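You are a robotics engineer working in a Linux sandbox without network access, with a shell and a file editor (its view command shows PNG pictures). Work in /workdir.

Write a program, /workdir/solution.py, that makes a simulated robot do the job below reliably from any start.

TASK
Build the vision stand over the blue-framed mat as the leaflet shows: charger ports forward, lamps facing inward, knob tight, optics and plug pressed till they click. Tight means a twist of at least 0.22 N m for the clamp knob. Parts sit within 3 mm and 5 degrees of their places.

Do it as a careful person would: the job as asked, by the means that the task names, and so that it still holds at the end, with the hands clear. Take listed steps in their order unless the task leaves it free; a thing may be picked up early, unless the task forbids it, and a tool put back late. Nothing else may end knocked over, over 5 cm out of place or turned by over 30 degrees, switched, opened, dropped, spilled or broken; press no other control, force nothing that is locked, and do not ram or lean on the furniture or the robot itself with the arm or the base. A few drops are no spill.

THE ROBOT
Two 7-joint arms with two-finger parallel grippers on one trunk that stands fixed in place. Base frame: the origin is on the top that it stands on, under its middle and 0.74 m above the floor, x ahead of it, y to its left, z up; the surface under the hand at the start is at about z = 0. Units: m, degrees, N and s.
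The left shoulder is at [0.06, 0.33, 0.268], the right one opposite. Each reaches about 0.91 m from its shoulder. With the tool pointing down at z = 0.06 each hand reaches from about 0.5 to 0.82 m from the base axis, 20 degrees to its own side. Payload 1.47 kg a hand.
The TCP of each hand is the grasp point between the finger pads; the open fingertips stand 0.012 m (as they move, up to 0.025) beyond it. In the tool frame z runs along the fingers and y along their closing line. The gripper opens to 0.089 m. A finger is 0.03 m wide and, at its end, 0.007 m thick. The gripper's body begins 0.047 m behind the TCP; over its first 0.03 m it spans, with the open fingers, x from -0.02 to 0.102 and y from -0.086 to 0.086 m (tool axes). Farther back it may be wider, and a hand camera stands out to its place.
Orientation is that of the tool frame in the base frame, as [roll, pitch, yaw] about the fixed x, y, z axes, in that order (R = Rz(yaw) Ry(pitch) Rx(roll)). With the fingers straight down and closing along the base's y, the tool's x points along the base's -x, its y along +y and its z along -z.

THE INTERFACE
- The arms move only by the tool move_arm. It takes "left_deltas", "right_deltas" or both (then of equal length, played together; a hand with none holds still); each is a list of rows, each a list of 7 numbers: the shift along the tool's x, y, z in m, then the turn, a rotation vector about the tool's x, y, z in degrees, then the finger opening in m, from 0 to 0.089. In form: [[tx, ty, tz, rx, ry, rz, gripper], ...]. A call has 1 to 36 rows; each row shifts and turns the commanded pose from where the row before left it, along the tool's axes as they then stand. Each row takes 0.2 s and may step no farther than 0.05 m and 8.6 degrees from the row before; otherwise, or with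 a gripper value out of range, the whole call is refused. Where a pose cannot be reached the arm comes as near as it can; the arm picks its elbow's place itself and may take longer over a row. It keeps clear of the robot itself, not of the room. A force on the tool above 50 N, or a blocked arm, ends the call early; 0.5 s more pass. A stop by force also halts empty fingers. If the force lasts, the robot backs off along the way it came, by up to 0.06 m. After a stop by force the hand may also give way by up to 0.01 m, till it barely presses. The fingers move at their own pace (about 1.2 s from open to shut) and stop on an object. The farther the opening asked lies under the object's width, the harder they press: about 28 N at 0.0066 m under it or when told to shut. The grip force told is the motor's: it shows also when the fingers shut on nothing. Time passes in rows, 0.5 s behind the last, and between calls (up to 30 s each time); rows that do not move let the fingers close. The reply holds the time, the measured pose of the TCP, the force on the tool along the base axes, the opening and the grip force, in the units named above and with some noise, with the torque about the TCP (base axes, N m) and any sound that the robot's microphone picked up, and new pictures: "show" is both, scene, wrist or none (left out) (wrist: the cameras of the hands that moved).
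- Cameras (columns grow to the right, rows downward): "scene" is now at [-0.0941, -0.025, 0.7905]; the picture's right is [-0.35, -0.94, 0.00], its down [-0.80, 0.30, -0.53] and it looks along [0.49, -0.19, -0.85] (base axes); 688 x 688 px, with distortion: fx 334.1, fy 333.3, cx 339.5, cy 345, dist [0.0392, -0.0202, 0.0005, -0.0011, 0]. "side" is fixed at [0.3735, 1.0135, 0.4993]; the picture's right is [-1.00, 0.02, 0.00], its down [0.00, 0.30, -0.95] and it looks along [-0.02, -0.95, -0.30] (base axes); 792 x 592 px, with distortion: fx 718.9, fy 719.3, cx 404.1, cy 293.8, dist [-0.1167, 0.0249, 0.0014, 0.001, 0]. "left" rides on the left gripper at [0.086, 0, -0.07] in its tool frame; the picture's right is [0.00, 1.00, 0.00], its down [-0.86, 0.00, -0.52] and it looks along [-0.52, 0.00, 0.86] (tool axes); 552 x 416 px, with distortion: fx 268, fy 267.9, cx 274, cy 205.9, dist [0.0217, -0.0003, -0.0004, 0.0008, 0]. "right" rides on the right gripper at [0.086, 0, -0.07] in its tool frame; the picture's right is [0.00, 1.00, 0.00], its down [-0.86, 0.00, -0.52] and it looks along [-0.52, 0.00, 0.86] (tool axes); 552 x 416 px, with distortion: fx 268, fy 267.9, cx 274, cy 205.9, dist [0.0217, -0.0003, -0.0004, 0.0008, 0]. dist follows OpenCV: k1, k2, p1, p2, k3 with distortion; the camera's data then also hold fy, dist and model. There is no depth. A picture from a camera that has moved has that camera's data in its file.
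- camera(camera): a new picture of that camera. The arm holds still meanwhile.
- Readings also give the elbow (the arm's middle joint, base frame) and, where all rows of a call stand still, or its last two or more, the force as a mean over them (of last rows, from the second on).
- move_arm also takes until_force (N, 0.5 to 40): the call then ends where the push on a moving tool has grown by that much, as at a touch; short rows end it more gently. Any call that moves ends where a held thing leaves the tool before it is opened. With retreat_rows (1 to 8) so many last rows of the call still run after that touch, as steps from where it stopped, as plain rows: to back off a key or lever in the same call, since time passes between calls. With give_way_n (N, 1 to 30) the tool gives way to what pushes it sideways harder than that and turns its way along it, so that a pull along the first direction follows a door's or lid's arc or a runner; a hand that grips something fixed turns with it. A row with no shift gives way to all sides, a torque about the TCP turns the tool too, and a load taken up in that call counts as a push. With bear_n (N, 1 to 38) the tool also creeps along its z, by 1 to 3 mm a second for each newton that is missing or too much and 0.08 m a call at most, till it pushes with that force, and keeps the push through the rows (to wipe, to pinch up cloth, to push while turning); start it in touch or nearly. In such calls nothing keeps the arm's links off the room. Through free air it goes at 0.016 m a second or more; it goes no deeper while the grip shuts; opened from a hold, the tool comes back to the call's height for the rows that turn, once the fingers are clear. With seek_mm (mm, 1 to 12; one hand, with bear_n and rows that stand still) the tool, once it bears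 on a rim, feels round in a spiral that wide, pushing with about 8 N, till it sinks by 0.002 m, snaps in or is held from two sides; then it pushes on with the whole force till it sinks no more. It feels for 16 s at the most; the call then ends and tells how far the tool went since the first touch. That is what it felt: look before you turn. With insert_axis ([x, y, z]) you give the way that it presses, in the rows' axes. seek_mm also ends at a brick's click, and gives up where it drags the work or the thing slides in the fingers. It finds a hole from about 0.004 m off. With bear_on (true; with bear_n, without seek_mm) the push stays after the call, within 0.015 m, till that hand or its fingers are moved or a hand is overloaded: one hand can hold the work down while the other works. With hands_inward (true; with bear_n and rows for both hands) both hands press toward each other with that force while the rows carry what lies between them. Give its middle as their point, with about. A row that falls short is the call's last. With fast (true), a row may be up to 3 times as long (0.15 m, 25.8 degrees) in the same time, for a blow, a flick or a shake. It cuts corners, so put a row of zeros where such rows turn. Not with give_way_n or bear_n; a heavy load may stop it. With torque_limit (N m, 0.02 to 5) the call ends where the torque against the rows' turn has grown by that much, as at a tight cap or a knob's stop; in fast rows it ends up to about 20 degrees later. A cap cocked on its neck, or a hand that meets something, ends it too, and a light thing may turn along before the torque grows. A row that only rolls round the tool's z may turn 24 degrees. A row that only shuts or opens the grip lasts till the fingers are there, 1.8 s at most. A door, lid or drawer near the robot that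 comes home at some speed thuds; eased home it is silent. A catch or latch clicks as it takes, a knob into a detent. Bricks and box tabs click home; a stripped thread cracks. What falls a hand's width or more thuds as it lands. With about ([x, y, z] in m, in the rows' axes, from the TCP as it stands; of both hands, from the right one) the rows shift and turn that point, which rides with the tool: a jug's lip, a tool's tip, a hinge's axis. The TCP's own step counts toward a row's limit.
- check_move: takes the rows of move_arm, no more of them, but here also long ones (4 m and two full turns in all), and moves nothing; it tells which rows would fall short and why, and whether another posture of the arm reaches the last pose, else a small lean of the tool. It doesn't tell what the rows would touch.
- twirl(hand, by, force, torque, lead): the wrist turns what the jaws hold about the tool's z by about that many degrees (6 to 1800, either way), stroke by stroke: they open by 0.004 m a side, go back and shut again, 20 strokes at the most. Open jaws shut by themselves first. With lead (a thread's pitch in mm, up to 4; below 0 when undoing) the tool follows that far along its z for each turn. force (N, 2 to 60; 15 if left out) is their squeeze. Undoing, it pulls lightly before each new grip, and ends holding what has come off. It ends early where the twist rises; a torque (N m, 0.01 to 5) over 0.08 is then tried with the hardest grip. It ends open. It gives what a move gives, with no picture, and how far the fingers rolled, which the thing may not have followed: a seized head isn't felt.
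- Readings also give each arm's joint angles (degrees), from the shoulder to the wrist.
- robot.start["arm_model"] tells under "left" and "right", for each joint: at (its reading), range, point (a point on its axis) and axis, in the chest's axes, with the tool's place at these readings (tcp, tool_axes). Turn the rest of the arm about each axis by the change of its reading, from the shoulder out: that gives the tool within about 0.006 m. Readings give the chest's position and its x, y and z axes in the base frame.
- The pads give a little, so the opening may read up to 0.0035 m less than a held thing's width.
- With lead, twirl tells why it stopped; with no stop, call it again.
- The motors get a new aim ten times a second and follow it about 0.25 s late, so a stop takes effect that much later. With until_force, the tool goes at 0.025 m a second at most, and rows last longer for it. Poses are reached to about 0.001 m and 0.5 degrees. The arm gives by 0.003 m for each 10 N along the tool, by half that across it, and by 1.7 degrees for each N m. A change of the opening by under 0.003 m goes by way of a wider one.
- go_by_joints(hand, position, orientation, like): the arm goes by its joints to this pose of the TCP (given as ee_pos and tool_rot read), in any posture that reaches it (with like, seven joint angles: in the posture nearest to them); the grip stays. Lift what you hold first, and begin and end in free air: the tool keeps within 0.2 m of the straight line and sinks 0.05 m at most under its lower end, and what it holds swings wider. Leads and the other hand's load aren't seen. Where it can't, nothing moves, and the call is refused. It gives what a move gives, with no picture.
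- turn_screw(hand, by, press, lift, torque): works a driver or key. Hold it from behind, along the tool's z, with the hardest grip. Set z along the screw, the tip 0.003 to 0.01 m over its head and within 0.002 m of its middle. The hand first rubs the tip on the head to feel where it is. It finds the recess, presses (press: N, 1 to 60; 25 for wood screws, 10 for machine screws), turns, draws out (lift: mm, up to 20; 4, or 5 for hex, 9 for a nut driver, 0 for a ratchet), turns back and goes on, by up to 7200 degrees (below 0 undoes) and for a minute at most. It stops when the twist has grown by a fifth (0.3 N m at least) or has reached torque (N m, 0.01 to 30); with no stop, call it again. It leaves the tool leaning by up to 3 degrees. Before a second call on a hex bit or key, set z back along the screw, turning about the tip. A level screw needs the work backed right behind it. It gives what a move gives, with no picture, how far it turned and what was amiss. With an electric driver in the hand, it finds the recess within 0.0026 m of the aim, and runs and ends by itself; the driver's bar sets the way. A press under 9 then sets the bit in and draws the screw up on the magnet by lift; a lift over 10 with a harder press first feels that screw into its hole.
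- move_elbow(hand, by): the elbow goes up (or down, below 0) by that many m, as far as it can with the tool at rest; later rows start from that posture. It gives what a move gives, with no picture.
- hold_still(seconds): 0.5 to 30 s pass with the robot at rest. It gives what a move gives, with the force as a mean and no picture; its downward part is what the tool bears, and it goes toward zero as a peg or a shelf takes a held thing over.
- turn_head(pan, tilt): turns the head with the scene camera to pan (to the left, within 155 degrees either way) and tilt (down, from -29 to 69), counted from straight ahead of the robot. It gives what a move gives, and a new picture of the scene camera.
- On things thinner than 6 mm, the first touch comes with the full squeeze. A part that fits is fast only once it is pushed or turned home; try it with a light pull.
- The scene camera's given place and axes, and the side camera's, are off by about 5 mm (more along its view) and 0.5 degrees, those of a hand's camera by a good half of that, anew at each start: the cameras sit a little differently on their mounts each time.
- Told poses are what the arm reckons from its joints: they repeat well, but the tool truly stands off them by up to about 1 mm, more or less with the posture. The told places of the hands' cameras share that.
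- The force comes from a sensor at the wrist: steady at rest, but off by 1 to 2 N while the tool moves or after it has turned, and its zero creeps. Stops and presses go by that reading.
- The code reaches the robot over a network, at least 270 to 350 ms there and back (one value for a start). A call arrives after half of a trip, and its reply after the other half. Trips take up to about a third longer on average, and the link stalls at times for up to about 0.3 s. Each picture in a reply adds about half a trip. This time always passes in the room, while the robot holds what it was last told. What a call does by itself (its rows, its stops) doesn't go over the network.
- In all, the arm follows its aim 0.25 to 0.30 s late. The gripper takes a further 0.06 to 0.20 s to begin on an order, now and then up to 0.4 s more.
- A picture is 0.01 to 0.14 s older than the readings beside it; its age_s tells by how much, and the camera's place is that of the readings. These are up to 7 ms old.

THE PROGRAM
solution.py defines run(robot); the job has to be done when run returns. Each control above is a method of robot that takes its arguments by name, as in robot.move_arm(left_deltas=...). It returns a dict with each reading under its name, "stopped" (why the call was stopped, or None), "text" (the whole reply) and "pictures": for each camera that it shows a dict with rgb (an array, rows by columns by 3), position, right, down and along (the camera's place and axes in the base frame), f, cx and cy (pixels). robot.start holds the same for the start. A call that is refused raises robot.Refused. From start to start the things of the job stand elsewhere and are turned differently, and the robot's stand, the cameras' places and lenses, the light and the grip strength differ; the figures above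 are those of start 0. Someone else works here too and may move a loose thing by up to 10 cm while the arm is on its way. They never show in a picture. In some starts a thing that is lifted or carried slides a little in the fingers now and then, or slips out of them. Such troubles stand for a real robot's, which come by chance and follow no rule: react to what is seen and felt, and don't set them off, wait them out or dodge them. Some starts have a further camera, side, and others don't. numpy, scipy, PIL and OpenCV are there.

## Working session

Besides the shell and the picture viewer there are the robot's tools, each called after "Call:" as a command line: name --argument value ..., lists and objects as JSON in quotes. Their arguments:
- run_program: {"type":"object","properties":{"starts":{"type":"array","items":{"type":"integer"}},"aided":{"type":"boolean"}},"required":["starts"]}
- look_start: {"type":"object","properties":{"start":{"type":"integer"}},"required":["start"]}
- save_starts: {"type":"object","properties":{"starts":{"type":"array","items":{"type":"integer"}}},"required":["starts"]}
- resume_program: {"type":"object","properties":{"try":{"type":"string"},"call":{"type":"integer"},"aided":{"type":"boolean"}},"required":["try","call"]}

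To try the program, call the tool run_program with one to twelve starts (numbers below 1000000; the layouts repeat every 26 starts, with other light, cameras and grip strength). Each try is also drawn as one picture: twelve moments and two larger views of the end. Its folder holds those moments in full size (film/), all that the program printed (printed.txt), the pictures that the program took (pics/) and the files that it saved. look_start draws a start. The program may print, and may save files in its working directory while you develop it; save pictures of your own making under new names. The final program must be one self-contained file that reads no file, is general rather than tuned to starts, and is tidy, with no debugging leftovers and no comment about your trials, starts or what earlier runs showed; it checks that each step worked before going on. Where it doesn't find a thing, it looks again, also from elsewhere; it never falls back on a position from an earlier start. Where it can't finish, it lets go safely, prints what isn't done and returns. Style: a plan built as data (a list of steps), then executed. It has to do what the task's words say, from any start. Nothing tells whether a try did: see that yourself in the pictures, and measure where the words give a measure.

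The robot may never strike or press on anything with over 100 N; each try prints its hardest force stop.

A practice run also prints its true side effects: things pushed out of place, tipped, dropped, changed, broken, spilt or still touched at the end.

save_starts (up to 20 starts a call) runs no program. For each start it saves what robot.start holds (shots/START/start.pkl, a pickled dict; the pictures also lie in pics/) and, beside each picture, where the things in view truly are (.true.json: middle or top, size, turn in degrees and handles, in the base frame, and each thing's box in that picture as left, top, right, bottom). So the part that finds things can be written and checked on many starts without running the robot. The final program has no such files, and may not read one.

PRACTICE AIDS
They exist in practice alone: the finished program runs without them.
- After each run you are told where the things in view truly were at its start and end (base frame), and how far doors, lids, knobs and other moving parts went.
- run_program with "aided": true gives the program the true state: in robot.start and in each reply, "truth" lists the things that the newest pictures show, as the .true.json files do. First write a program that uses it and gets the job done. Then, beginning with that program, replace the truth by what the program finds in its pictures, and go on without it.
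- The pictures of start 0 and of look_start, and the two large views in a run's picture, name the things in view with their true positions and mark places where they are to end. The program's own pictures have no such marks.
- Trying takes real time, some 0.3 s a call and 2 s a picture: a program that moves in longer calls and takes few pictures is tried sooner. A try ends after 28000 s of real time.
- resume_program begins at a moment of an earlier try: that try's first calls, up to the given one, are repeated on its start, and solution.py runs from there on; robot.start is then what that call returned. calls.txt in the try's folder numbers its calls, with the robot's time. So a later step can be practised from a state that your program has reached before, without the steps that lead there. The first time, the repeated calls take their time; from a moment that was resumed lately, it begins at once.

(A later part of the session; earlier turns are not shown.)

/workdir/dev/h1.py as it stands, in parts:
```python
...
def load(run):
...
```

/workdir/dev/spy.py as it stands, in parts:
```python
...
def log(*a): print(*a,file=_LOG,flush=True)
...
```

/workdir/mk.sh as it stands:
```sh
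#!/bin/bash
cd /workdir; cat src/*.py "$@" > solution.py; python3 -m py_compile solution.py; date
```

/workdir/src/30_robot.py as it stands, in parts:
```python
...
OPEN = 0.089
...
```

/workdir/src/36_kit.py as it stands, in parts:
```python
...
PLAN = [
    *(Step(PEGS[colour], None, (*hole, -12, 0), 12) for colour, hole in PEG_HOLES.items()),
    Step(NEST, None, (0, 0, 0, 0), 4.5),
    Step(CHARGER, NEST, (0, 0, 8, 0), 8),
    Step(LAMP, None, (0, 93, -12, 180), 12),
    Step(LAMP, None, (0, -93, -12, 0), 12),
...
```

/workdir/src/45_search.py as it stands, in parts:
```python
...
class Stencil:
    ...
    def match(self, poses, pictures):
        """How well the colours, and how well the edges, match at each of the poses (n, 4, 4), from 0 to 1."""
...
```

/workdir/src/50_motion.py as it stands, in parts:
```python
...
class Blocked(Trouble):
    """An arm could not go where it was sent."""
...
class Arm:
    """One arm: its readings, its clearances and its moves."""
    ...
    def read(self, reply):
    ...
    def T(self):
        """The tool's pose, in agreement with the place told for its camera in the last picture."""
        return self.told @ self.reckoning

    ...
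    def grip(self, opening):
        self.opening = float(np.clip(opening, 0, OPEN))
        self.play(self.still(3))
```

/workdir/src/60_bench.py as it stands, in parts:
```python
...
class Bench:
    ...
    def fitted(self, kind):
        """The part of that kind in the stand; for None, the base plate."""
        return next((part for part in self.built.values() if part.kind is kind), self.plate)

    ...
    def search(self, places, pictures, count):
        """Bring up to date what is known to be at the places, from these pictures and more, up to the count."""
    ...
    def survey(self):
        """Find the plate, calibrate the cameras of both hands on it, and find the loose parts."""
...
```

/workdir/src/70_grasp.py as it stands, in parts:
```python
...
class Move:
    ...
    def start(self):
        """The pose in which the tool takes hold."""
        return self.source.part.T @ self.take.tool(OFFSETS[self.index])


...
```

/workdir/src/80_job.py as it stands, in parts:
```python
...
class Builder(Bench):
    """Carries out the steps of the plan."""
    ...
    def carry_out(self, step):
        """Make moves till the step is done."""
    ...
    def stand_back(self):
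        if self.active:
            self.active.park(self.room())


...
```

```bash
cd /workdir && ls runs/028_start26 && cat runs/028_start26/printed.txt | head -20 && grep -h "left the tool" runs/02[0-8]*/log.txt | grep "#" | cut -c1-200 | head -40; grep -c "left the tool" runs/02[0-8]*/log.txt
```

```text
calls.txt
film
film.png
log.txt
p.pks
pics
printed.txt
solution.py
While handling the red peg: the left arm was stopped: stopped in row 10 (left hand): the held thing left the tool; the commanded pose is now the measured one.
While handling the red peg: the fingers did not get round the red peg.
While handling the red peg: the red peg is not where it was.
While handling the red peg: the left arm was stopped: stopped in row 11 (left hand): the held thing left the tool; the commanded pose is now the measured one.
While handling the red peg: the left arm was stopped: stopped (left hand): the held thing left the tool; the commanded pose is now the measured one.
While handling the clamp collar: the fingers did not get round the clamp collar.
While handling the clamp collar: the fingers did not get round the clamp collar.
While handling the clamp collar: the fingers did not get round the clamp collar.
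While handling the clamp collar: the fingers did not get round the clamp collar.
While handling the clamp collar: the fingers did not get round the clamp collar.
While handling the clamp collar: the fingers did not get round the clamp collar.
While handling the clamp collar: the fingers did not get round the clamp collar.
While handling the clamp collar: the fingers did not get round the clamp collar.
While handling the clamp collar: the fingers did not get round the clamp collar.
While handling the clamp collar: the fingers did not get round the clamp collar.
While handling the clamp collar: the fingers did not get round the clamp collar.
While handling the clamp collar: the fingers did not get round the clamp collar.
Stopping: the clamp collar could not be fitted.
Not done: clamp collar, clamp knob, purple pin, ring light, lens, camera, radio plug.
2144 1517 cpu 444 MB 590 07:36:22
  #123 move_arm l 14r  t 371.7 p [582.2 256.1 137.6] F [-0.1 -0.6 -0.1] M [ 0.02 -0.03  0.02] w 5.1 0.1  stopped in row 9 (left hand): the held thing left the tool; the commanded pose is now the measu
  #361 move_arm l 18r  t 1006.3 p [  80.9 -191.4  117.9] F [ 0.4 -0.3  0.2] M [ 0.02  0.05 -0.04] w 42.0 0.0  stops so far: 1, the hardest at 50 N stopped in row 7 (left hand): the held thing left the
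  #504 go_by_joints l  t 1471.4 p [ 417.6 -229.3  127.4] F [ 0.1 -0.1  0. ] M [0.02 0.   0.  ] w 28.8 0.1  dq43 q[  46   46   19   69  -14   67 -116] stops so far: 1, the hardest at 50 N stopped (left
  #424 go_by_joints r  t 1249.3 p [ 432.6 -394.4  330. ] F [0.2 0.2 0. ] M [-0.03  0.02  0.01] w 19.6 0.2  dq1 q[-55 -25  36 119  15  82 154] heard: thud stopped (right hand): the held thing left the 
  #243 move_arm r 15r  t 710.2 p [  41.7 -472.9   69.5] F [ 0.  -0.1  0.1] M [0.   0.02 0.01] w 42.0 0.1  stopped in row 3 (right hand): the held thing left the tool; the commanded pose is now the mea
  #274 move_arm r 15r  t 798.3 p [  58.3 -466.5  122.5] F [-0.2  0.2  0.1] M [-0.03 -0.01  0.  ] w 40.1 0.0  stopped in row 7 (right hand): the held thing left the tool; the commanded pose is now the 
  #59 move_arm r 3r  t 1455.1 p [284.9 -54.4 199.3] F [0.7 0.9 2.1] M [-0.1   0.07  0.  ] w 37.1 0.2  stopped in row 3 (right hand): the held thing left the tool; the commanded pose is now the measure
  #110 move_arm l 3r  t 1554.9 p [284.8 -54.4 212.6] F [-1.3  0.7  2.9] M [0.   0.02 0.02] w 1.7 0.1  stopped in row 3 (left hand): the held thing left the tool; the commanded pose is now the measured
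  #123 move_arm l 3r  t 1573.9 p [284.1 -54.3 220.9] F [-0.3  0.2  0.2] M [-0.04 -0.06  0.  ] w 0.7 0.1  stopped in row 3 (left hand): the held thing left the tool; the commanded pose is now the measu
  #67 move_arm l 3r  t 1480.9 p [284.3 -54.4 212.5] F [-1.5  0.5  2.6] M [-0.04  0.   -0.01] w 1.4 0.1  stopped in row 3 (left hand): the held thing left the tool; the commanded pose is now the measur
  #71 move_arm l 2r  t 1487.0 p [284.6 -54.6 219.3] F [ 0.3 -0.3  0.1] M [0.03 0.05 0.01] w 2.0 0.2  stopped in row 2 (left hand): the held thing left the tool; the commanded pose is now the measured 
  #474 move_arm r 8r  t 1399.7 p [ 458.3 -479.2   41.9] F [0.1 0.2 0.2] M [-0.04  0.03 -0.01] w 28.8 0.1  stopped in row 1 (right hand): the held thing left the tool; the commanded pose is now the mea
  #528 go_by_joints r  t 1528.0 p [ 512.3 -170.9  216.3] F [ 0.3 -2.5  1.3] M [ 0.25 -0.02 -0.02] w 23.5 0.0  dq73 q[ 51   2 -32 117   2  61  98] heard: thud stopped (right hand): the held thing left 
  #661 go_by_joints r  t 1847.8 p [ 302.8 -517.9  143.5] F [ 0.   0.  -0.2] M [0.01 0.01 0.  ] w 25.5 0.1  dq0 q[-21 -26 -17 156 -10  50  -7] heard: thud stopped (right hand): the held thing left the 
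  #170 move_arm l 12r  t 503.5 p [ 278.2 -123.6  149.6] F [0.2 0.6 0.1] M [-0.06  0.03  0.  ] w 6.4 0.1  heard: thud stopped in row 10 (left hand): the held thing left the tool; the commanded pose is 
  #350 move_arm l 15r  t 1012.5 p [ 278.7 -120.6  138. ] F [-0.8 -0.6 -0.2] M [ 0.02 -0.04  0.08] w 5.5 0.2  heard: thud stopped in row 11 (left hand): the held thing left the tool; the commanded pose
  #417 go_by_joints l  t 1191.5 p [ 278.4 -122.9  346.4] F [0.4 0.4 0.4] M [-0.03  0.04 -0.02] w 5.2 0.1  dq1 q[ 30 -12  24 117  33  58 114] heard: thud stopped (left hand): the held thing left the to
  #263 move_arm r 11r  t 800.5 p [ 342.5 -202.5   85.8] F [0.4 0.2 0. ] M [-0.01  0.06  0.01] w 50.0 0.1  heard: thud stops so far: 1 stopped in row 11 (right hand): the held thing left the tool; the 
runs/020_start1/log.txt:6
runs/020_start14/log.txt:0
runs/020_start17/log.txt:2
runs/020_start2/log.txt:0
runs/020_start4/log.txt:4
runs/020_start5/log.txt:0
runs/020_start7/log.txt:0
runs/020_start9/log.txt:0
runs/021_start7/log.txt:5
runs/022_start7/log.txt:2
runs/023_start7/log.txt:0
runs/024_start7/log.txt:0
runs/025_start7/log.txt:0
runs/026_start7/log.txt:0
runs/027_start7/log.txt:0
runs/028_start2/log.txt:6
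runs/028_start26/log.txt:6
runs/028_start32/log.txt:0
runs/028_start39/log.txt:0
runs/028_start4/log.txt:2
runs/028_start5/log.txt:0
```

```bash
cd /workdir && cat > dev/stress.py <<'EOF'

ATTEMPTS=16
class _S: rng=None; phase=None; left=0
_carry=Builder.carry
def _c(self,move):
    _S.phase=None
    if _S.left and _S.rng.random()<0.8:
        _S.left-=1; _S.phase=_S.rng.choice(['up','swing','down'],p=[.3,.5,.2])
    return _carry(self,move)
Builder.carry=_c
def _drop(arm,rows=()):
    log('DROP',arm.load.kind.name,_S.phase); _S.phase=None; o=arm.opening; w=min(arm.width+0.008,OPEN)
    rows=[list(r) for r in rows]+[[0.]*7 for _ in range(3)]
    for r in rows[-5:]: r[6]=w
    arm.read(arm.robot.move_arm(**{arm.name+'_deltas':rows})); arm.grip(o)
    raise Blocked('DROPPED')
_swing=Arm.swing
def _sw(self,q):
    if self.load and _S.phase=='swing':
        _swing(self,self.q+_S.rng.random()*(q-self.q)); _drop(self)
    return _swing(self,q)
Arm.swing=_sw
_glide=Arm.glide
def _gl(self,*poses,**k):
    if self.load and _S.phase==('up' if poses[-1][2,3]>self.T[2,3] else 'down'):
        rows=self.rows(*poses); _drop(self,rows[:_S.rng.integers(2,max(len(rows),2)+1)])
    return _glide(self,*poses,**k)
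Arm.glide=_gl
@guarded
def run(robot):
    cv2.setNumThreads(1)
    _S.rng=np.random.default_rng(int(robot.start['pictures']['scene']['rgb'].sum())+SEED)
    B=Builder(robot); B.survey()
    for st in PLAN:
        if st.host and B.fitted(st.host) is B.plate: continue
        _S.left=1
        try: B.carry_out(st)
        except Trouble as t: log('FAILED',t); _print('FAILED',t)
    B.stand_back()
_print=print
def print(*a,**k):
    if 'file' in k or not str(a[0]).startswith('While'): _print(*a,**k)
SEED=0
EOF
./mk.sh dev/spy.py dev/stress.py
```

```text
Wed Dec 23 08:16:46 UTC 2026
```

Call:
run_program --starts '[2,4,5,3,8,13]' --aided true

```text
start 2: the program ran to its end; ended at 9431 s after 3425 calls; force stops 0; side effects: none; picture: runs/029_start2/film.png
truly, at the start (base frame, m): corner peg middle [0.412, -0.174, 0.008], turned 168.0 degrees; corner peg middle [0.33, -0.058, 0.015], turned -147.0 degrees; corner peg middle [0.214, -0.362, 0.008], turned 87.0 degrees; corner peg middle [0.121, -0.133, 0.015], turned -63.0 degrees; side lamp middle [0.497, -0.144, 0.032], turned -27.0 degrees; side lamp middle [0.191, -0.191, 0.032], turned -79.0 degrees; part nest middle [0.076, -0.552, 0.008], turned 120.0 degrees; demo charger middle [0.222, -0.488, 0.015], turned -71.0 degrees; column middle [0.41, -0.594, 0.085], turned 91.0 degrees; camera arm middle [0.444, -0.48, 0.01], turned -90.0 degrees; clamp collar middle [0.466, -0.051, 0.005], turned -126.0 degrees; clamp knob middle [0.535, -0.018, 0.011], turned 79.0 degrees; ring light middle [0.614, -0.579, 0.014], turned 170.0 degrees; lens middle [0.316, -0.553, 0.021], turned -72.0 degrees; camera middle [0.11, -0.42, 0.019], turned 88.0 degrees; radio plug middle [0.177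, -0.319, 0.018], turned 9.0 degrees
truly, at the end (base frame, m): corner peg middle [0.273, -0.243, 0.019], turned 63.0 degrees; corner peg middle [0.273, -0.367, 0.019], turned 79.0 degrees; corner peg middle [0.225, -0.354, 0.015], turned 7.0 degrees; side lamp middle [0.335, -0.398, 0.036], turned 90.0 degrees; side lamp middle [0.335, -0.212, 0.036], turned -90.0 degrees; part nest middle [0.335, -0.305, 0.024], turned -90.0 degrees; demo charger middle [0.331, -0.305, 0.043], turned -90.0 degrees; column middle [0.448, -0.305, 0.101], turned 0.0 degrees; camera arm middle [0.384, -0.305, 0.153], turned -90.0 degrees; clamp collar middle [0.447, -0.305, 0.171], turned -18.0 degrees; clamp knob middle [0.447, -0.305, 0.194], turned -142.0 degrees; ring light middle [0.334, -0.305, 0.151], turned -104.0 degrees; lens middle [0.334, -0.305, 0.163], turned 119.0 degrees; camera middle [0.11, -0.42, 0.019], turned 88.0 degrees; radio plug middle [0.268, -0.489, 0.008], turned 102.0 degrees; laser pointer middle [0.399, -0.305, 0.159], turned -49.0 degrees
FAILED the yellow peg could not be fitted
FAILED the charger could not be fitted
FAILED the clamp knob could not be fitted
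FAILED the lens could not be fitted
8788 6819 cpu 1601 MB 766 10:43:43

start 4: the program ran to its end; ended at 11292 s after 3746 calls; force stops 0; side effects: vision peg green on the floor; vision charger on the floor; vision arm on the floor; picture: runs/029_start4/film.png
truly, at the start (base frame, m): corner peg middle [0.213, -0.196, 0.015], turned 137.0 degrees; corner peg middle [0.219, 0.067, 0.008], turned -178.0 degrees; corner peg middle [0.47, 0.034, 0.015], turned -61.0 degrees; corner peg middle [0.427, 0.047, 0.015], turned -142.0 degrees; side lamp middle [0.135, -0.109, 0.032], turned -158.0 degrees; side lamp middle [0.495, -0.05, 0.032], turned 19.0 degrees; part nest middle [0.204, -0.38, 0.008], turned -124.0 degrees; demo charger middle [0.057, -0.463, 0.015], turned 124.0 degrees; column middle [0.319, -0.403, 0.085], turned -26.0 degrees; camera arm middle [0.432, -0.445, 0.01], turned -16.0 degrees; clamp collar middle [0.499, -0.245, 0.005], turned 12.0 degrees; clamp knob middle [0.265, 0.057, 0.011], turned -158.0 degrees; ring light middle [0.185, -0.255, 0.014], turned -177.0 degrees; lens middle [0.613, -0.481, 0.021], turned 122.0 degrees; camera middle [0.212, -0.116, 0.019], turned 76.0 degrees; radio plug middle [0.193, 0.139, 0.018], turned -5.0 degrees
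truly, at the end (base frame, m): corner peg middle [0.273, -0.143, 0.019], turned -121.0 degrees; corner peg middle [-0.542, 0.316, -0.732], turned -68.0 degrees; corner peg middle [0.397, -0.143, 0.019], turned -56.0 degrees; corner peg middle [0.397, -0.267, 0.019], turned 148.0 degrees; side lamp middle [0.335, -0.298, 0.036], turned 89.0 degrees; side lamp middle [0.335, -0.112, 0.036], turned -90.0 degrees; part nest middle [0.335, -0.205, 0.024], turned -90.0 degrees; demo charger middle [0.085, -0.592, -0.725], turned 133.0 degrees; column middle [0.448, -0.205, 0.101], turned -90.0 degrees; camera arm middle [0.245, -0.453, -0.73], turned 3.0 degrees; clamp collar middle [0.448, -0.205, 0.169], turned -137.0 degrees; clamp knob middle [0.448, -0.205, 0.193], turned 168.0 degrees; ring light middle [0.185, -0.255, 0.014], turned -177.0 degrees; lens middle [0.613, -0.481, 0.021], turned 122.0 degrees; camera middle [0.212, -0.116, 0.019], turned 76.0 degrees; radio plug middle [0.193, 0.139, 0.018], turned -5.0 degrees
FAILED the green peg could not be fitted
FAILED the charger could not be fitted
FAILED the camera arm could not be fitted
FAILED the clamp knob could not be fitted
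10010 7782 cpu 1921 MB 800 11:04:06

start 5: the program ran to its end; ended at 7803 s after 2718 calls; force stops 0; side effects: vision peg red on the floor; picture: runs/029_start5/film.png
truly, at the start (base frame, m): corner peg middle [0.226, 0.208, 0.008], turned -59.0 degrees; corner peg middle [0.258, 0.074, 0.008], turned -1.0 degrees; corner peg middle [0.166, -0.083, 0.015], turned 18.0 degrees; corner peg middle [0.171, 0.073, 0.015], turned 99.0 degrees; side lamp middle [0.303, 0.218, 0.015], turned -2.0 degrees; side lamp middle [0.225, -0.155, 0.032], turned 96.0 degrees; part nest middle [0.187, -0.284, 0.008], turned 87.0 degrees; demo charger middle [0.134, -0.192, 0.015], turned -111.0 degrees; column middle [0.363, -0.297, 0.085], turned 63.0 degrees; camera arm middle [0.434, -0.22, 0.01], turned -85.0 degrees; clamp collar middle [0.543, 0.274, 0.005], turned 177.0 degrees; clamp knob middle [0.462, 0.206, 0.011], turned -27.0 degrees; ring light middle [0.591, -0.344, 0.014], turned 151.0 degrees; lens middle [0.3, -0.215, 0.021], turned 165.0 degrees; camera middle [0.122, -0.017, 0.019], turned 118.0 degrees; radio plug middle [0.277, 0.214, 0.008], turned -7.0 degrees
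truly, at the end (base frame, m): corner peg middle [-0.176, -0.191, -0.732], turned 39.0 degrees; corner peg middle [0.273, -0.117, 0.019], turned -49.0 degrees; corner peg middle [0.397, 0.007, 0.019], turned -78.0 degrees; corner peg middle [0.397, -0.117, 0.019], turned 122.0 degrees; side lamp middle [0.335, -0.148, 0.036], turned 90.0 degrees; side lamp middle [0.335, 0.038, 0.036], turned -91.0 degrees; part nest middle [0.335, -0.055, 0.024], turned 91.0 degrees; demo charger middle [0.335, -0.055, 0.039], turned -89.0 degrees; column middle [0.447, -0.055, 0.101], turned -90.0 degrees; camera arm middle [0.384, -0.055, 0.155], turned -90.0 degrees; clamp collar middle [0.447, -0.055, 0.17], turned -58.0 degrees; clamp knob middle [0.447, -0.055, 0.186], turned -15.0 degrees; ring light middle [0.334, -0.056, 0.155], turned 155.0 degrees; lens middle [0.334, -0.056, 0.167], turned -7.0 degrees; camera middle [0.334, -0.056, 0.201], turned -5.0 degrees; radio plug middle [0.334, -0.055, 0.229], turned 125.0 degrees
FAILED the red peg could not be fitted
7014 5504 cpu 1160 MB 925 10:14:08

start 3: the program ran to its end; ended at 4918 s after 1674 calls; force stops 0; side effects: none; picture: runs/029_start3/film.png
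truly, at the start (base frame, m): corner peg middle [0.203, -0.02, 0.015], turned 42.0 degrees; corner peg middle [0.255, 0.075, 0.015], turned -43.0 degrees; corner peg middle [0.139, 0.11, 0.015], turned -18.0 degrees; corner peg middle [0.513, 0.002, 0.015], turned 42.0 degrees; side lamp middle [0.48, 0.189, 0.032], turned -17.0 degrees; side lamp middle [0.206, 0.185, 0.032], turned 131.0 degrees; part nest middle [0.141, -0.171, 0.008], turned -40.0 degrees; demo charger middle [0.275, -0.293, 0.015], turned 53.0 degrees; column middle [0.504, -0.322, 0.085], turned 111.0 degrees; camera arm middle [0.444, -0.23, 0.01], turned -90.0 degrees; clamp collar middle [0.376, 0.204, 0.005], turned 33.0 degrees; clamp knob middle [0.492, 0.088, 0.011], turned -93.0 degrees; ring light middle [0.024, -0.226, 0.014], turned 158.0 degrees; lens middle [0.581, -0.313, 0.021], turned 35.0 degrees; camera middle [0.128, -0.049, 0.019], turned 12.0 degrees; radio plug middle [0.227, -0.147, 0.018], turned 63.0 degrees
truly, at the end (base frame, m): corner peg middle [0.041, 0.044, 0.008], turned -105.0 degrees; corner peg middle [0.273, -0.117, 0.019], turned -113.0 degrees; corner peg middle [0.397, 0.007, 0.019], turned -36.0 degrees; corner peg middle [0.397, -0.117, 0.019], turned 118.0 degrees; side lamp middle [0.335, -0.148, 0.036], turned 90.0 degrees; side lamp middle [0.335, 0.038, 0.036], turned -90.0 degrees; part nest middle [0.335, -0.055, 0.024], turned 89.0 degrees; demo charger middle [0.334, -0.055, 0.039], turned -91.0 degrees; column middle [0.447, -0.055, 0.101], turned -90.0 degrees; camera arm middle [0.384, -0.055, 0.155], turned -90.0 degrees; clamp collar middle [0.447, -0.056, 0.17], turned 72.0 degrees; clamp knob middle [0.447, -0.055, 0.186],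 turned -118.0 degrees; ring light middle [0.013, -0.224, 0.028], turned 123.0 degrees; lens middle [0.581, -0.313, 0.021], turned 35.0 degrees; camera middle [0.128, -0.049, 0.019], turned 12.0 degrees; radio plug middle [0.227, -0.147, 0.018], turned 63.0 degrees
FAILED the red peg could not be fitted
FAILED the ring light could not be fitted
5076 3657 cpu 1133 MB 640 09:41:53

start 8: the program ran to its end; ended at 8669 s after 2999 calls; force stops 1, the hardest at 50 N; side effects: vision lamp1 on the floor; vision camera on the floor; picture: runs/029_start8/film.png
truly, at the start (base frame, m): corner peg middle [0.158, -0.003, 0.015], turned 84.0 degrees; corner peg middle [0.171, 0.189, 0.015], turned -147.0 degrees; corner peg middle [0.066, 0.068, 0.015], turned -115.0 degrees; corner peg middle [0.107, 0.029, 0.015], turned 164.0 degrees; side lamp middle [0.124, -0.053, 0.032], turned 96.0 degrees; side lamp middle [0.148, -0.23, 0.032], turned -3.0 degrees; part nest middle [0.477, -0.335, 0.008], turned 88.0 degrees; demo charger middle [0.166, -0.309, 0.015], turned -80.0 degrees; column middle [0.562, -0.344, 0.085], turned 176.0 degrees; camera arm middle [0.358, -0.232, 0.01], turned -94.0 degrees; clamp collar middle [0.307, 0.215, 0.005], turned -103.0 degrees; clamp knob middle [0.23, 0.201, 0.011], turned 16.0 degrees; ring light middle [0.296, -0.35, 0.014], turned -49.0 degrees; lens middle [0.371, -0.348, 0.021], turned 1.0 degrees; camera middle [0.081, -0.239, 0.019], turned -93.0 degrees; radio plug middle [0.118, 0.137, 0.018], turned 14.0 degrees
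truly, at the end (base frame, m): corner peg middle [0.223, 0.007, 0.019], turned 81.0 degrees; corner peg middle [0.223, -0.117, 0.019], turned -146.0 degrees; corner peg middle [0.347, 0.007, 0.019], turned -138.0 degrees; corner peg middle [0.347, -0.117, 0.019], turned 79.0 degrees; side lamp middle [0.285, 0.038, 0.036], turned -90.0 degrees; side lamp middle [0.33, -0.812, -0.732], turned -65.0 degrees; part nest middle [0.285, -0.055, 0.024], turned 90.0 degrees; demo charger middle [0.285, -0.054, 0.039], turned -90.0 degrees; column middle [0.397, -0.055, 0.101], turned 90.0 degrees; camera arm middle [0.334, -0.054, 0.155], turned -91.0 degrees; clamp collar middle [0.397, -0.055, 0.17], turned -179.0 degrees; clamp knob middle [0.397, -0.054, 0.186], turned -26.0 degrees; ring light middle [0.284, -0.053, 0.155], turned -129.0 degrees; lens middle [0.284, -0.053, 0.167], turned 114.0 degrees; camera middle [0.279, -1.075, -0.718], turned 109.0 degrees; radio plug middle [0.118, 0.137, 0.018], turned 14.0 degrees
FAILED the side lamp could not be fitted
FAILED the camera could not be fitted
7630 5867 cpu 1414 MB 572 10:24:40

start 13: the program ran to its end; ended at 8079 s after 3041 calls; force stops 0; side effects: none; picture: runs/029_start13/film.png
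truly, at the start (base frame, m): corner peg middle [0.125, 0.06, 0.015], turned -40.0 degrees; corner peg middle [0.128, -0.059, 0.015], turned -69.0 degrees; corner peg middle [0.368, 0.118, 0.015], turned 99.0 degrees; corner peg middle [0.205, -0.202, 0.008], turned 91.0 degrees; side lamp middle [0.549, 0.082, 0.032], turned -89.0 degrees; side lamp middle [0.228, -0.108, 0.032], turned 153.0 degrees; part nest middle [0.152, -0.189, 0.008], turned -98.0 degrees; demo charger middle [0.27, -0.443, 0.015], turned -6.0 degrees; column middle [0.559, -0.434, 0.085], turned -108.0 degrees; camera arm middle [0.444, -0.33, 0.01], turned -90.0 degrees; clamp collar middle [0.497, -0.188, 0.005], turned 124.0 degrees; clamp knob middle [0.32, -0.027, 0.011], turned 52.0 degrees; ring light middle [0.212, -0.33, 0.014], turned 121.0 degrees; lens middle [0.386, -0.457, 0.021], turned -107.0 degrees; camera middle [0.321, -0.368, 0.019], turned 8.0 degrees; radio plug middle [0.171, -0.084, 0.018], turned 134.0 degrees
truly, at the end (base frame, m): corner peg middle [0.273, -0.093, 0.019], turned -96.0 degrees; corner peg middle [0.273, -0.217, 0.019], turned -95.0 degrees; corner peg middle [0.397, -0.093, 0.019], turned 11.0 degrees; corner peg middle [0.397, -0.217, 0.019], turned -48.0 degrees; side lamp middle [0.392, -0.123, 0.033], turned -83.0 degrees; side lamp middle [0.335, -0.062, 0.036], turned -90.0 degrees; part nest middle [0.335, -0.155, 0.024], turned 91.0 degrees; demo charger middle [0.334, -0.155, 0.039], turned -89.0 degrees; column middle [0.447, -0.155, 0.101], turned -90.0 degrees; camera arm middle [0.384, -0.155, 0.153], turned -90.0 degrees; clamp collar middle [0.447, -0.155, 0.171], turned -176.0 degrees; clamp knob middle [0.447, -0.155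, 0.194], turned -40.0 degrees; ring light middle [0.331, -0.152, 0.167], turned 52.0 degrees; lens middle [0.339, -0.161, 0.171], turned -20.0 degrees; camera middle [0.361, -0.185, 0.18], turned 12.0 degrees; radio plug middle [0.125, 0.09, 0.018], turned -145.0 degrees
FAILED the side lamp could not be fitted
FAILED the camera could not be fitted
7594 5998 cpu 1252 MB 607 10:24:04
```

```bash
cd /workdir && cat > dev/drops.py <<'EOF'
import re,sys,glob
import numpy as np
for f in sorted(glob.glob('runs/%s*/log.txt'%sys.argv[1])):
    L=open(f).read().split('\n'); print(f)
    for i,l in enumerate(L):
        real='left the tool' in l and l.startswith('  #') and not any(x.startswith('DROP') for x in L[i-2:i])
        if l.startswith('DROP') or real:
            m=re.search(r' p \[([^\]]*)\]',L[i+(not real)]); p=np.array(m.group(1).split(),float).round().astype(int)
            nm=next(re.match(r'STEP ([a-z ]+) ',x).group(1) for x in L[i::-1] if x.startswith('STEP'))
            j=next((j for j in range(i,len(L)) if L[j].startswith(('seated','FAILED'))),len(L)-1)
            st=next((x for x in L[i:j] if x.startswith(('study','recheck'))),'')
            m=re.search(r'\] (\S+) \[([^\]]*)\] ',st); land=np.array(m.group(2).split(),float).round().astype(int) if m else None
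            steps=[x for x in L[i:j] if x.startswith('STEP')]
            print('  %5d %-12s %-5s'%(i,nm,'REAL' if real else l.split()[-1]),p,land,'d',m and round(np.hypot(*(land-p)[:2])),'tilt',steps and steps[0].split()[-3],'moves',len(steps),L[j][:6])
EOF
python3 dev/drops.py 029
```

```text
runs/029_start13/log.txt
    121 black peg    swing [ 338 -206  296] [ 407 -225   24] d 72 tilt 89 moves 1 seated
    224 yellow peg   up    [367 118 160] [436 127   7] d 70 tilt 90 moves 5 seated
    486 green peg    swing [274 -49 389] [ 149 -150    8] d 161 tilt 90 moves 2 seated
    635 red peg      swing [265 -79 244] [282 -40  15] d 43 tilt 128 moves 5 seated
    803 part nest    up    [ 181 -142  178] [ 139 -117    8] d 49 tilt 90 moves 6 seated
   1294 side lamp    up    [549  84 243] [ 228 -109   32] d 375 tilt 0 moves 1 seated
   1461 side lamp    swing [ 456 -135  279] [ 482 -158   36] d 35 tilt [] moves 0 FAILED
   2472 column       up    [ 558 -437  229] [ 558 -437   84] d 0 tilt 0 moves 1 seated
   2550 camera arm   up    [ 467 -332   88] [ 446 -334   10] d 21 tilt 0 moves 1 seated
   2641 clamp collar down  [159 -48 110] [139 -46  13] d 20 tilt 90 moves 1 seated
   2737 clamp knob   swing [322 -31 196] [331 -28  11] d 9 tilt 0 moves 3 seated
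   2989 ring light   up    [ 259 -329  105] [ 267 -323   14] d 10 tilt 0 moves 1 seated
   3113 lens         swing [ 357 -182  258] [ 492 -298   17] d 178 tilt 90 moves 1 seated
   3201 camera       up    [ 320 -370  136] [ 327 -366   19] d 8 tilt 0 moves 1 seated
runs/029_start2/log.txt
     96 black peg    swing [ 388 -336  244] [ 482 -290   20] d 105 tilt 0 moves 3 seated
    346 yellow peg   swing [ 212 -361  232] [ 229 -364   15] d 17 tilt 90 moves 5 FAILED
   1054 green peg    up    [329 -57  91] [327 -58  15] d 2 tilt 0 moves 1 seated
   1212 red peg      down  [165  14  99] [170  20   8] d 8 tilt 90 moves 1 seated
   1328 part nest    swing [ 270 -471  228] [ 251 -406   20] d 68 tilt 162 moves 2 seated
   1487 charger      down  [ 342 -304  122] [ 377 -437   25] d 138 tilt 0 moves 6 FAILED
   2974 side lamp    down  [ 334 -399  209] [ 311 -450    8] d 56 tilt 90 moves 1 seated
   3111 column       up    [ 411 -594  211] [ 410 -593   84] d 1 tilt 0 moves 1 seated
   3178 camera arm   REAL  [ 468 -479  119] [ 445 -476    9] d 23 tilt 0 moves 1 seated
   3274 clamp knob   down  [ 446 -303  248] None d None tilt [] moves 0 FAILED
   4124 purple pin   swing [ 353 -189  246] [ 362 -145   23] d 45 tilt 91 moves 3 seated
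   4178 purple pin   REAL  [ 369 -115  124] [ 356 -173    8] d 59 tilt 90 moves 2 seated
   4332 ring light   up    [ 615 -578  140] [ 615 -579   13] d 1 tilt 0 moves 1 seated
   4447 lens         swing [ 347 -343  258] [ 339 -460   17] d 117 tilt 90 moves 2 seated
runs/029_start3/log.txt
    171 yellow peg   swing [275  46 253] [264  22  24] d 26 tilt 90 moves 1 seated
    302 red peg      swing [238  -8 242] [42 46  7] d 203 tilt 39 moves 3 FAILED
   1422 part nest    swing [218 -27 225] [214 -26  16] d 4 tilt 13 moves 1 seated
   1634 side lamp    up    [480 189 104] [207 185  32] d 273 tilt 0 moves 1 seated
   1799 side lamp    swing [ 366 -120  336] [ 541 -136   30] d 176 tilt 140 moves 2 seated
   1931 column       down  [449 -56 209] [435  31  31] d 88 tilt 90 moves 1 seated
   2050 clamp collar down  [449 -52 253] [502 -63  13] d 54 tilt 90 moves 2 seated
   2214 purple pin   up    [ 240 -186  118] [ 218 -200    9] d 26 tilt 90 moves 2 seated
   2373 ring light   up    [  25 -221  134] [  13 -223   27] d 12 tilt 76 moves 15 FAILED
runs/029_start4/log.txt
    112 black peg    swing [ 446 -156  274] [ 447 -156   30] d 1 tilt 0 moves 2 seated
    254 yellow peg   swing [451 -35 244] [371 111   8] d 166 tilt 90 moves 12 seated
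    721 yellow peg   REAL  [ 372 -336   28] [ 381 -375    8] d 40 tilt 90 moves 1 seated
    827 green peg    swing [160  58 228] [195 131  28] d 81 tilt [] moves 0 FAILED
   1729 red peg      swing [ 267 -146  240] [ 253 -127   24] d 24 tilt 90 moves 5 seated
   1890 red peg      REAL  [ 270 -117  238] [ 138 -164    8] d 140 tilt 90 moves 1 seated
   2049 charger      swing [  77 -601  243] [428 -35  15] d 666 tilt 180 moves 2 FAILED
   3087 side lamp    up    [150 -61 214] [148  27   9] d 88 tilt 90 moves 1 seated
   3239 side lamp    swing [114  -8 263] [-16 121  22] d 183 tilt 63 moves 2 seated
   3368 column       swing [ 406 -303  258] [ 339 -269   40] d 75 tilt 99 moves 2 seated
   3497 camera arm   up    [ 440 -422   68] [ 430 -443    9] d 23 tilt 0 moves 2 FAILED
   3532 camera arm   REAL  [ 417 -221  241] [ 470 -337   18] d 128 tilt 170 moves 1 FAILED
   4436 clamp collar swing [ 514 -239  158] [ 502 -240    5] d 12 tilt 0 moves 2 seated
   4542 clamp knob   down  [ 445 -206  236] None d None tilt [] moves 0 FAILED
runs/029_start5/log.txt
    112 black peg    up    [170  74 240] [116 183   8] d 122 tilt 90 moves 1 seated
    218 yellow peg   up    [166 -83  79] [153 -50   8] d 35 tilt 90 moves 4 seated
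    612 green peg    swing [132  78 230] [137  81   8] d 6 tilt 90 moves 2 seated
    762 red peg      swing [185  82 258] [271   4  17] d 116 tilt 0 moves 1 FAILED
   1870 part nest    swing [ 312 -159  279] [ 306 -171   22] d 13 tilt 30 moves 1 seated
   1979 charger      up    [ 146 -165  119] [ 142 -174   15] d 10 tilt 0 moves 1 seated
   2788 side lamp    REAL  [304 236  43] [329 236   7] d 25 tilt 90 moves 7 seated
   3029 side lamp    down  [ 333 -124  208] [ 459 -324   21] d 236 tilt 64 moves 3 seated
   3236 column       swing [ 432 -175  235] [382 -62  40] d 124 tilt 97 moves 2 seated
   3384 camera arm   up    [ 474 -217   91] [ 434 -217    9] d 40 tilt 0 moves 1 seated
   3456 clamp collar swing [536 131 187] [471 138   5] d 65 tilt 0 moves 1 seated
   3621 ring light   swing [ 595 -346  182] [ 585 -346   14] d 10 tilt 0 moves 1 seated
   3713 lens         up    [ 295 -219  108] [ 299 -213   21] d 7 tilt 0 moves 1 seated
   3821 true         REAL  [323 -73 189] [257 216   8] d 296 tilt [-10. moves 3 seated
   3877 radio plug   up    [258 219 120] [250 229   8] d 13 tilt 90 moves 1 seated
runs/029_start8/log.txt
    115 black peg    swing [108  26 255] [102  59   8] d 34 tilt 90 moves 2 seated
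    273 yellow peg   swing [121  16 246] [118  17   8] d 3 tilt 90 moves 5 seated
    567 green peg    swing [251 -50 257] [231 -43  23] d 21 tilt 90 moves 3 seated
    860 charger      swing [ 292 -105  323] [ 397 -130   31] d 108 tilt 180 moves 3 seated
   1133 side lamp    up    [ 219 -160  222] [285  37  36] d 208 tilt [] moves 0 FAILED
   2484 camera arm   up    [ 382 -234   68] [ 357 -232    9] d 25 tilt 0 moves 1 seated
   2553 clamp collar REAL  [306 214 102] [278 211   5] d 28 tilt 0 moves 1 seated
   2616 clamp knob   up    [223 209  72] [228 199  11] d 11 tilt 0 moves 1 seated
   2713 purple pin   up    [ 99 -84 137] [145 -98   8] d 48 tilt 89 moves 3 seated
   2975 lens         swing [295 -71 273] [ 467 -161   17] d 194 tilt 90 moves 3 seated
   3210 camera       swing [ 235 -123  258] [216 365  22] d 488 tilt [] moves 0 FAILED
```

```bash
cd /workdir && cat tr.sh lg.sh; sed -n 2737,2970p runs/029_start13/log.txt | grep -v "^    pic\|go_by_joints\| 1r {'show" | cut -c1-230 | tail -75
```

```text
#!/bin/bash
# tr.sh run pattern before after
grep -v "^    pic" runs/$1/log.txt | grep -E -B${3:-5} -A${4:-5} "$2" | sed "s/np.float64//g; s/array//g; s/  */ /g; s/'insert_axis': \[[^]]*\]//; s/move_arm //; s/stops so far: [^N]*N//; s/; the commanded pose.*//; s/go_by_joints/J/; s/ M \[[^]]*\]//; s/{'show': 'wrist'}/PIC/; s/(the readings are from after the stop)//; s/, approached as far as the arm can//; s/the force on the tool changed by as much as was asked/touch/" | cut -c1-${W:-260}
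#!/bin/bash
# lg.sh run from-pattern [to-pattern]
sed -n "/$2/,/${3:-^STEP}/p" runs/$1/log.txt | sed "s/np.float64//g; s/  */ /g; s/'insert_axis': \[[^]]*\]//; s/move_arm //; s/stops so far: [^N]*N//; s/; the commanded pose.*//; s/go_by_joints/J/; s/\(\.[0-9]\)[0-9]*\([] ].* F \)/\1\2/" | grep -v "^ pic" | cut -c1-${W:-330}
  #1819 move_arm l 3r  t 5163.3 p [341.3 -12.9  43.6] F [0.  0.  0.3] M [-0.01  0.   -0.01] w 39.7 0.1 
  #1820 move_arm l 8r  t 5165.8 p [335.7 -21.4 144.2] F [-0.1  0.   0.2] M [ 0.   -0.01  0.  ] w 39.7 0.1 
  #1822 move_arm l 3r  t 5170.3 p [273.  -85.6 214.7] F [-0.1  0.1 -0.2] M [-0.02 -0.02  0.  ] w 88.8 0.1 
found 4 [('clamp knob', np.float64(0.39), array([334., -28.,  11.]), 0)]
study clamp knob 4 [np.float64(0.36), np.float64(0.6)] [ 0.01 90.  ] 90 [332.83 -27.2   16.8 ] ('TRUE', [0.334, -0.026, 0.017], 72.0, 88, [-0.005, 0.04])
STEP clamp knob 23.3 right 0 Pinch 0 269.67618125223095 [ 0.  0. 10.] Spare None 90 90 MB507
recheck clamp knob [0.  0.3] 0.67 [333.09 -27.6   16.78] ('TRUE', [0.334, -0.026, 0.017], 72.0, 88, [-0.005, 0.04])
  #1844 move_arm r 5r  t 5234.8 p [333.1 -24.7  91.8] F [-0.4  0.  -1. ] M [-0.05 -0.07  0.  ] w 42.1 0.0 
recheck clamp knob [0.   0.01] 0.74 [333.54 -27.41  16.72] ('TRUE', [0.334, -0.026, 0.017], 72.0, 88, [-0.005, 0.04])
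  #1846 move_arm r 13r {'until_force': 5} t 5239.8 p [334.2 -26.3  31.3] F [ 0.1 -0.2  0. ] M [0.02 0.   0.  ] w 42.1 0.1 
short [0.   0.36]
  #1847 move_arm r 3r  t 5241.9 p [334.2 -26.2  31.3] F [-0.2 -0.1  0.2] M [ 0.03 -0.03  0.  ] w 21.9 26.4 
width -6.1
  #1848 move_arm r 4r {'until_force': 15} t 5243.7 p [333.9 -26.   46.7] F [ 0.   0.1 -0.3] M [-0.01  0.01 -0.02] w 21.9 26.8 
  #1849 move_arm r 8r  t 5246.2 p [333.  -25.1 131.2] F [ 0.2  0.1 -0.6] M [-0.02  0.04 -0.01] w 21.9 26.6 
  #1851 move_arm r 8r  t 5251.9 p [146.5 -68.9  52.3] F [-0.1  0.1  0.1] M [ 0.01  0.   -0.01] w 21.9 27.0 
  #1852 move_arm r 16r {'until_force': 2.5} t 5255.9 p [147.8 -69.   31.7] F [0.4 0.1 0.2] M [-0.02  0.04  0.  ] w 21.9 26.4  stopped in row 16 (right hand): the force on the tool changed by as much as was asked; the commanded pos
  #1853 move_arm r 3r  t 5257.8 p [147.8 -69.   31.6] F [-0.2  0.2 -0.2] M [-0.03 -0.03  0.  ] w 41.6 0.1 
  #1854 move_arm r 9r  t 5260.5 p [148.7 -68.3 132. ] F [-0.1  0.  -0.2] M [ 0.01 -0.01  0.  ] w 41.6 0.1 
study clamp knob 4 [np.float64(0.76), np.float64(0.77)] [ 0.01 12.98] 90 [155.04 -69.5   16.88] ('TRUE', [0.156, -0.069, 0.017], -180.0, 90, [-0.001, 0.035])
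STEP clamp knob 8.6 right 0 Grasp 60 150 [0. 0. 6.] Seat 0 90 0 MB511
recheck clamp knob [0.   0.08] 0.83 [156.19 -68.74  16.87] ('TRUE', [0.156, -0.069, 0.017], -180.0, 90, [-0.001, 0.035])
  #1880 move_arm r 4r  t 5324.9 p [155.1 -79.6  93.6] F [-0.1  0.1 -0.5] M [-0.04 -0.07  0.01] w 47.5 0.1 
recheck clamp knob [0.   0.24] 0.87 [156.15 -68.53  16.82] ('TRUE', [0.156, -0.069, 0.017], -180.0, 90, [-0.001, 0.035])
  #1882 move_arm r 13r {'until_force': 5} t 5330.0 p [156.2 -78.8  32.6] F [-0.3  0.   0. ] M [ 0.   -0.05 -0.01] w 47.5 0.1 
short [0.   0.39]
  #1883 move_arm r 3r  t 5332.1 p [156.2 -79.1  32.6] F [-0.1 -0.1  0. ] M [ 0.03 -0.02  0.  ] w 34.0 24.2 
width 0.0
  #1884 move_arm r 3r {'until_force': 15} t 5333.6 p [156.5 -79.   47.5] F [ 0.   0.  -0.2] M [-0.01  0.01 -0.01] w 34.0 24.8 
  #1885 move_arm r 6r  t 5335.7 p [155.4 -79.7 132.8] F [ 0.1  0.1 -0.6] M [0.   0.01 0.  ] w 34.0 24.3 
  #1886 move_arm r 16r  t 5340.6 p [247.1  72.  326.7] F [0.1 0.2 0.1] M [ 0.02 -0.04  0.01] w 34.0 24.0 
  #1889 move_arm r 5r  t 5346.9 p [ 433.3 -147.9  229.2] F [0.2 0.2 0.4] M [ 0.17  0.22 -0.09] w 34.0 24.7 
held (array([-0.34,  0.14, -0.13]), np.float64(-0.3), np.float64(0.78)) (array([-0.89,  0.1 ,  0.42]), np.float64(-0.2), np.float64(0.8)) ('TRUE', array([ 0.6, -0.9, -1.9]), 1) 
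host [-0.3  -1.01  0.    0.   -0.    0.  ] 0.34
  #1891 move_arm r 5r  t 5350.3 p [ 433.3 -148.2  214. ] F [ 0.  -0.1  0.2] M [ 0.18  0.18 -0.04] w 34.0 24.8 
  #1892 move_arm r 17r {'until_force': 4} t 5353.6 p [ 433.6 -147.4  204. ] F [0.6 0.3 0.6] M [ 0.01 -0.02  0.01] w 34.0 24.7  stopped in row 12 (right hand): the force on the tool changed by as much as was asked; the commanded po
short [0.15 0.67 5.11]
short [0.15 0.67 5.11]
  #1893 move_arm r 5r {'bear_n': 6} t 5355.5 p [ 436.1 -148.2  203.9] F [-2.9  1.   4.9] M [0.   0.18 0.03] w 34.0 25.0 
  #1894 twirl r {'by': 1800, 'force': 20, 'torque': 0.35, 'lead': 1.25} t 5376.7 p [ 435.1 -148.2  204.8] F [-0.3  0.2 -1.2] M [-0.34 -0.14 -0.01] w 50.8 0.0  fingers rolled: 1.0 strokes: 2 stopped: the twist at the wrist rose to 
  #1895 move_arm r 3r  t 5378.4 p [ 435.1 -148.2  204.7] F [-0.3  0.1 -1.2] M [-0.34 -0.14  0.  ] w 54.8 0.0 
  #1896 move_arm r 3r  t 5379.9 p [ 434.8 -149.   250.4] F [-0.7  0.1 -1.2] M [-0.32 -0.18  0.02] w 54.8 0.0 
  #1898 move_arm r 31r  t 5388.3 p [ 432.5 -146.6  280. ] F [0.  0.1 0. ] M [-0.01  0.   -0.02] w 54.8 0.2 
seated [ 1.77  0.13  1.31 -0.01  0.01  0.  ] 0.39 True [ 446.55 -156.67  186.87] ('TRUE', [0.447, -0.155, 0.194], -40.0, 0, [0.182, 0.205]) 
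  #1900 move_arm r 3r  t 5392.8 p [ 424.5 -178.6  314.7] F [-0.3  0.  -1.1] M [-0.16 -0.12  0.02] w 88.8 0.0 
study clamp knob 4 [np.float64(0.26)] [0. 0.] 0 [ 446.32 -156.48  186.52] ('TRUE', [0.447, -0.155, 0.194], -40.0, 0, [0.182, 0.205])
study purple pin 4 [np.float64(0.6)] [0. 0.] 0 [513.03 115.76  18.11] 
STEP purple pin 0.4 left 0 Grasp 0 165 [0. 0. 4.] Seat 0.0 0 0 MB504
recheck purple pin [0. 0.] 0.55 [512.65 117.53  18.12] 
  #1925 move_arm l 6r  t 5450.0 p [513.8 116.4  86.4] F [ 0.3  0.  -0.1] M [0.02 0.04 0.  ] w 30.8 0.2 
recheck purple pin [0. 0.] 0.57 [512.69 117.71  18.11] 
  #1927 move_arm l 10r {'until_force': 5} t 5454.5 p [513.6 118.   47. ] F [-0.1  0.3  0. ] M [-0.05 -0.03  0.  ] w 30.8 0.1 
short [0.  0.3]
  #1928 move_arm l 3r  t 5456.6 p [513.5 118.   47. ] F [-0.2  0.1  0.2] M [-0.02 -0.04  0.  ] w 16.7 26.4 
width -0.3
  #1929 move_arm l 3r {'until_force': 15} t 5458.2 p [513.3 118.5  61.7] F [ 0.  -0.1 -0.6] M [0.03 0.   0.  ] w 16.7 26.1 
  #1930 move_arm l 7r  t 5460.5 p [513.6 116.4 147.1] F [ 0.2 -0.2 -0.7] M [0.03 0.03 0.  ] w 16.7 25.6 
  #1932 move_arm l 4r  t 5465.6 p [ 400.9 -155.7  225.4] F [ 0.2 -0.2 -0.1] M [0.04 0.04 0.  ] w 16.7 26.0 
held (array([-0.24, -0.  , -0.  ]), np.float64(-0.3), np.float64(0.72)) (array([-0.56,  0.02,  0.19]), np.float64(-1.1), np.float64(0.71))  
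host [-1.62  0.37 -0.32  0.   -0.01  0.25] 0.63
  #1934 move_arm l 5r  t 5469.0 p [ 399.8 -155.1  211. ] F [ 0.3 -0.2 -0.2] M [ 0.03  0.06 -0.01] w 16.7 26.0 
  #1935 move_arm l 17r {'until_force': 3} t 5472.1 p [ 398.8 -156.3  202.4] F [-0.4  0.6  0.2] M [0.   0.02 0.  ] w 16.7 26.3  stopped in row 11 (left hand): the force on the tool changed by as much as was asked; the commanded pos
  #1936 move_arm l 3r  t 5473.6 p [ 398.9 -156.4  202.5] F [-0.5  0.6 -0.2] M [0. 0. 0.] w 16.7 26.6 
  #1937 move_arm l 3r  t 5475.9 p [ 398.6 -156.3  201.1] F [-0.5  0.4 -0.5] M [ 0.05 -0.01  0.  ] w 16.7 26.0 
  #1938 move_arm l 3r  t 5478.2 p [ 398.7 -156.1  198.1] F [-0.1  0.4 -0.1] M [0.   0.01 0.  ] w 16.7 26.0 
  #1939 move_arm l 3r  t 5479.7 p [ 398.6 -155.8  192.2] F [-0.1  0.2 -0.2] M [ 0.01 -0.01  0.  ] w 16.7 26.2 
  #1940 move_arm l 3r  t 5481.2 p [ 398.7 -155.6  190.9] F [-0.3  0.2 -0.1] M [ 0.01 -0.04  0.  ] w 16.7 26.1 
  #1941 move_arm l 3r  t 5482.7 p [ 398.8 -155.6  190.9] F [-0.3  0.7 -0.3] M [-0.02 -0.03  0.  ] w 16.7 26.0 
  #1942 move_arm l 3r  t 5484.2 p [ 398.6 -155.9  189.9] F [-0.4  0.3 -0.3] M [-0.03 -0.05  0.  ] w 16.7 26.0 
  #1943 move_arm l 3r  t 5485.7 p [ 398.4 -155.7  189.3] F [-0.3  0.5  0.1] M [-0.04 -0.03  0.  ] w 16.7 25.8 
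  #1944 move_arm l 3r  t 5487.2 p [ 398.5 -155.8  188.9] F [-0.3  0.4  1.7] M [-0.04 -0.02  0.  ] w 16.7 26.0 
  #1945 move_arm l 3r  t 5488.7 p [ 398.4 -155.7  188.1] F [-0.4  0.6  1.5] M [ 0.01 -0.09 -0.01] w 16.7 25.7  heard: snap
short [-1.15  0.11 -1.71]
short [-1.15  0.11 -1.71]
  #1946 move_arm l 3r  t 5490.7 p [ 398.2 -155.6  187.8] F [ 0.   0.  -0.1] M [-0.01  0.   -0.01] w 30.8 0.0 
```

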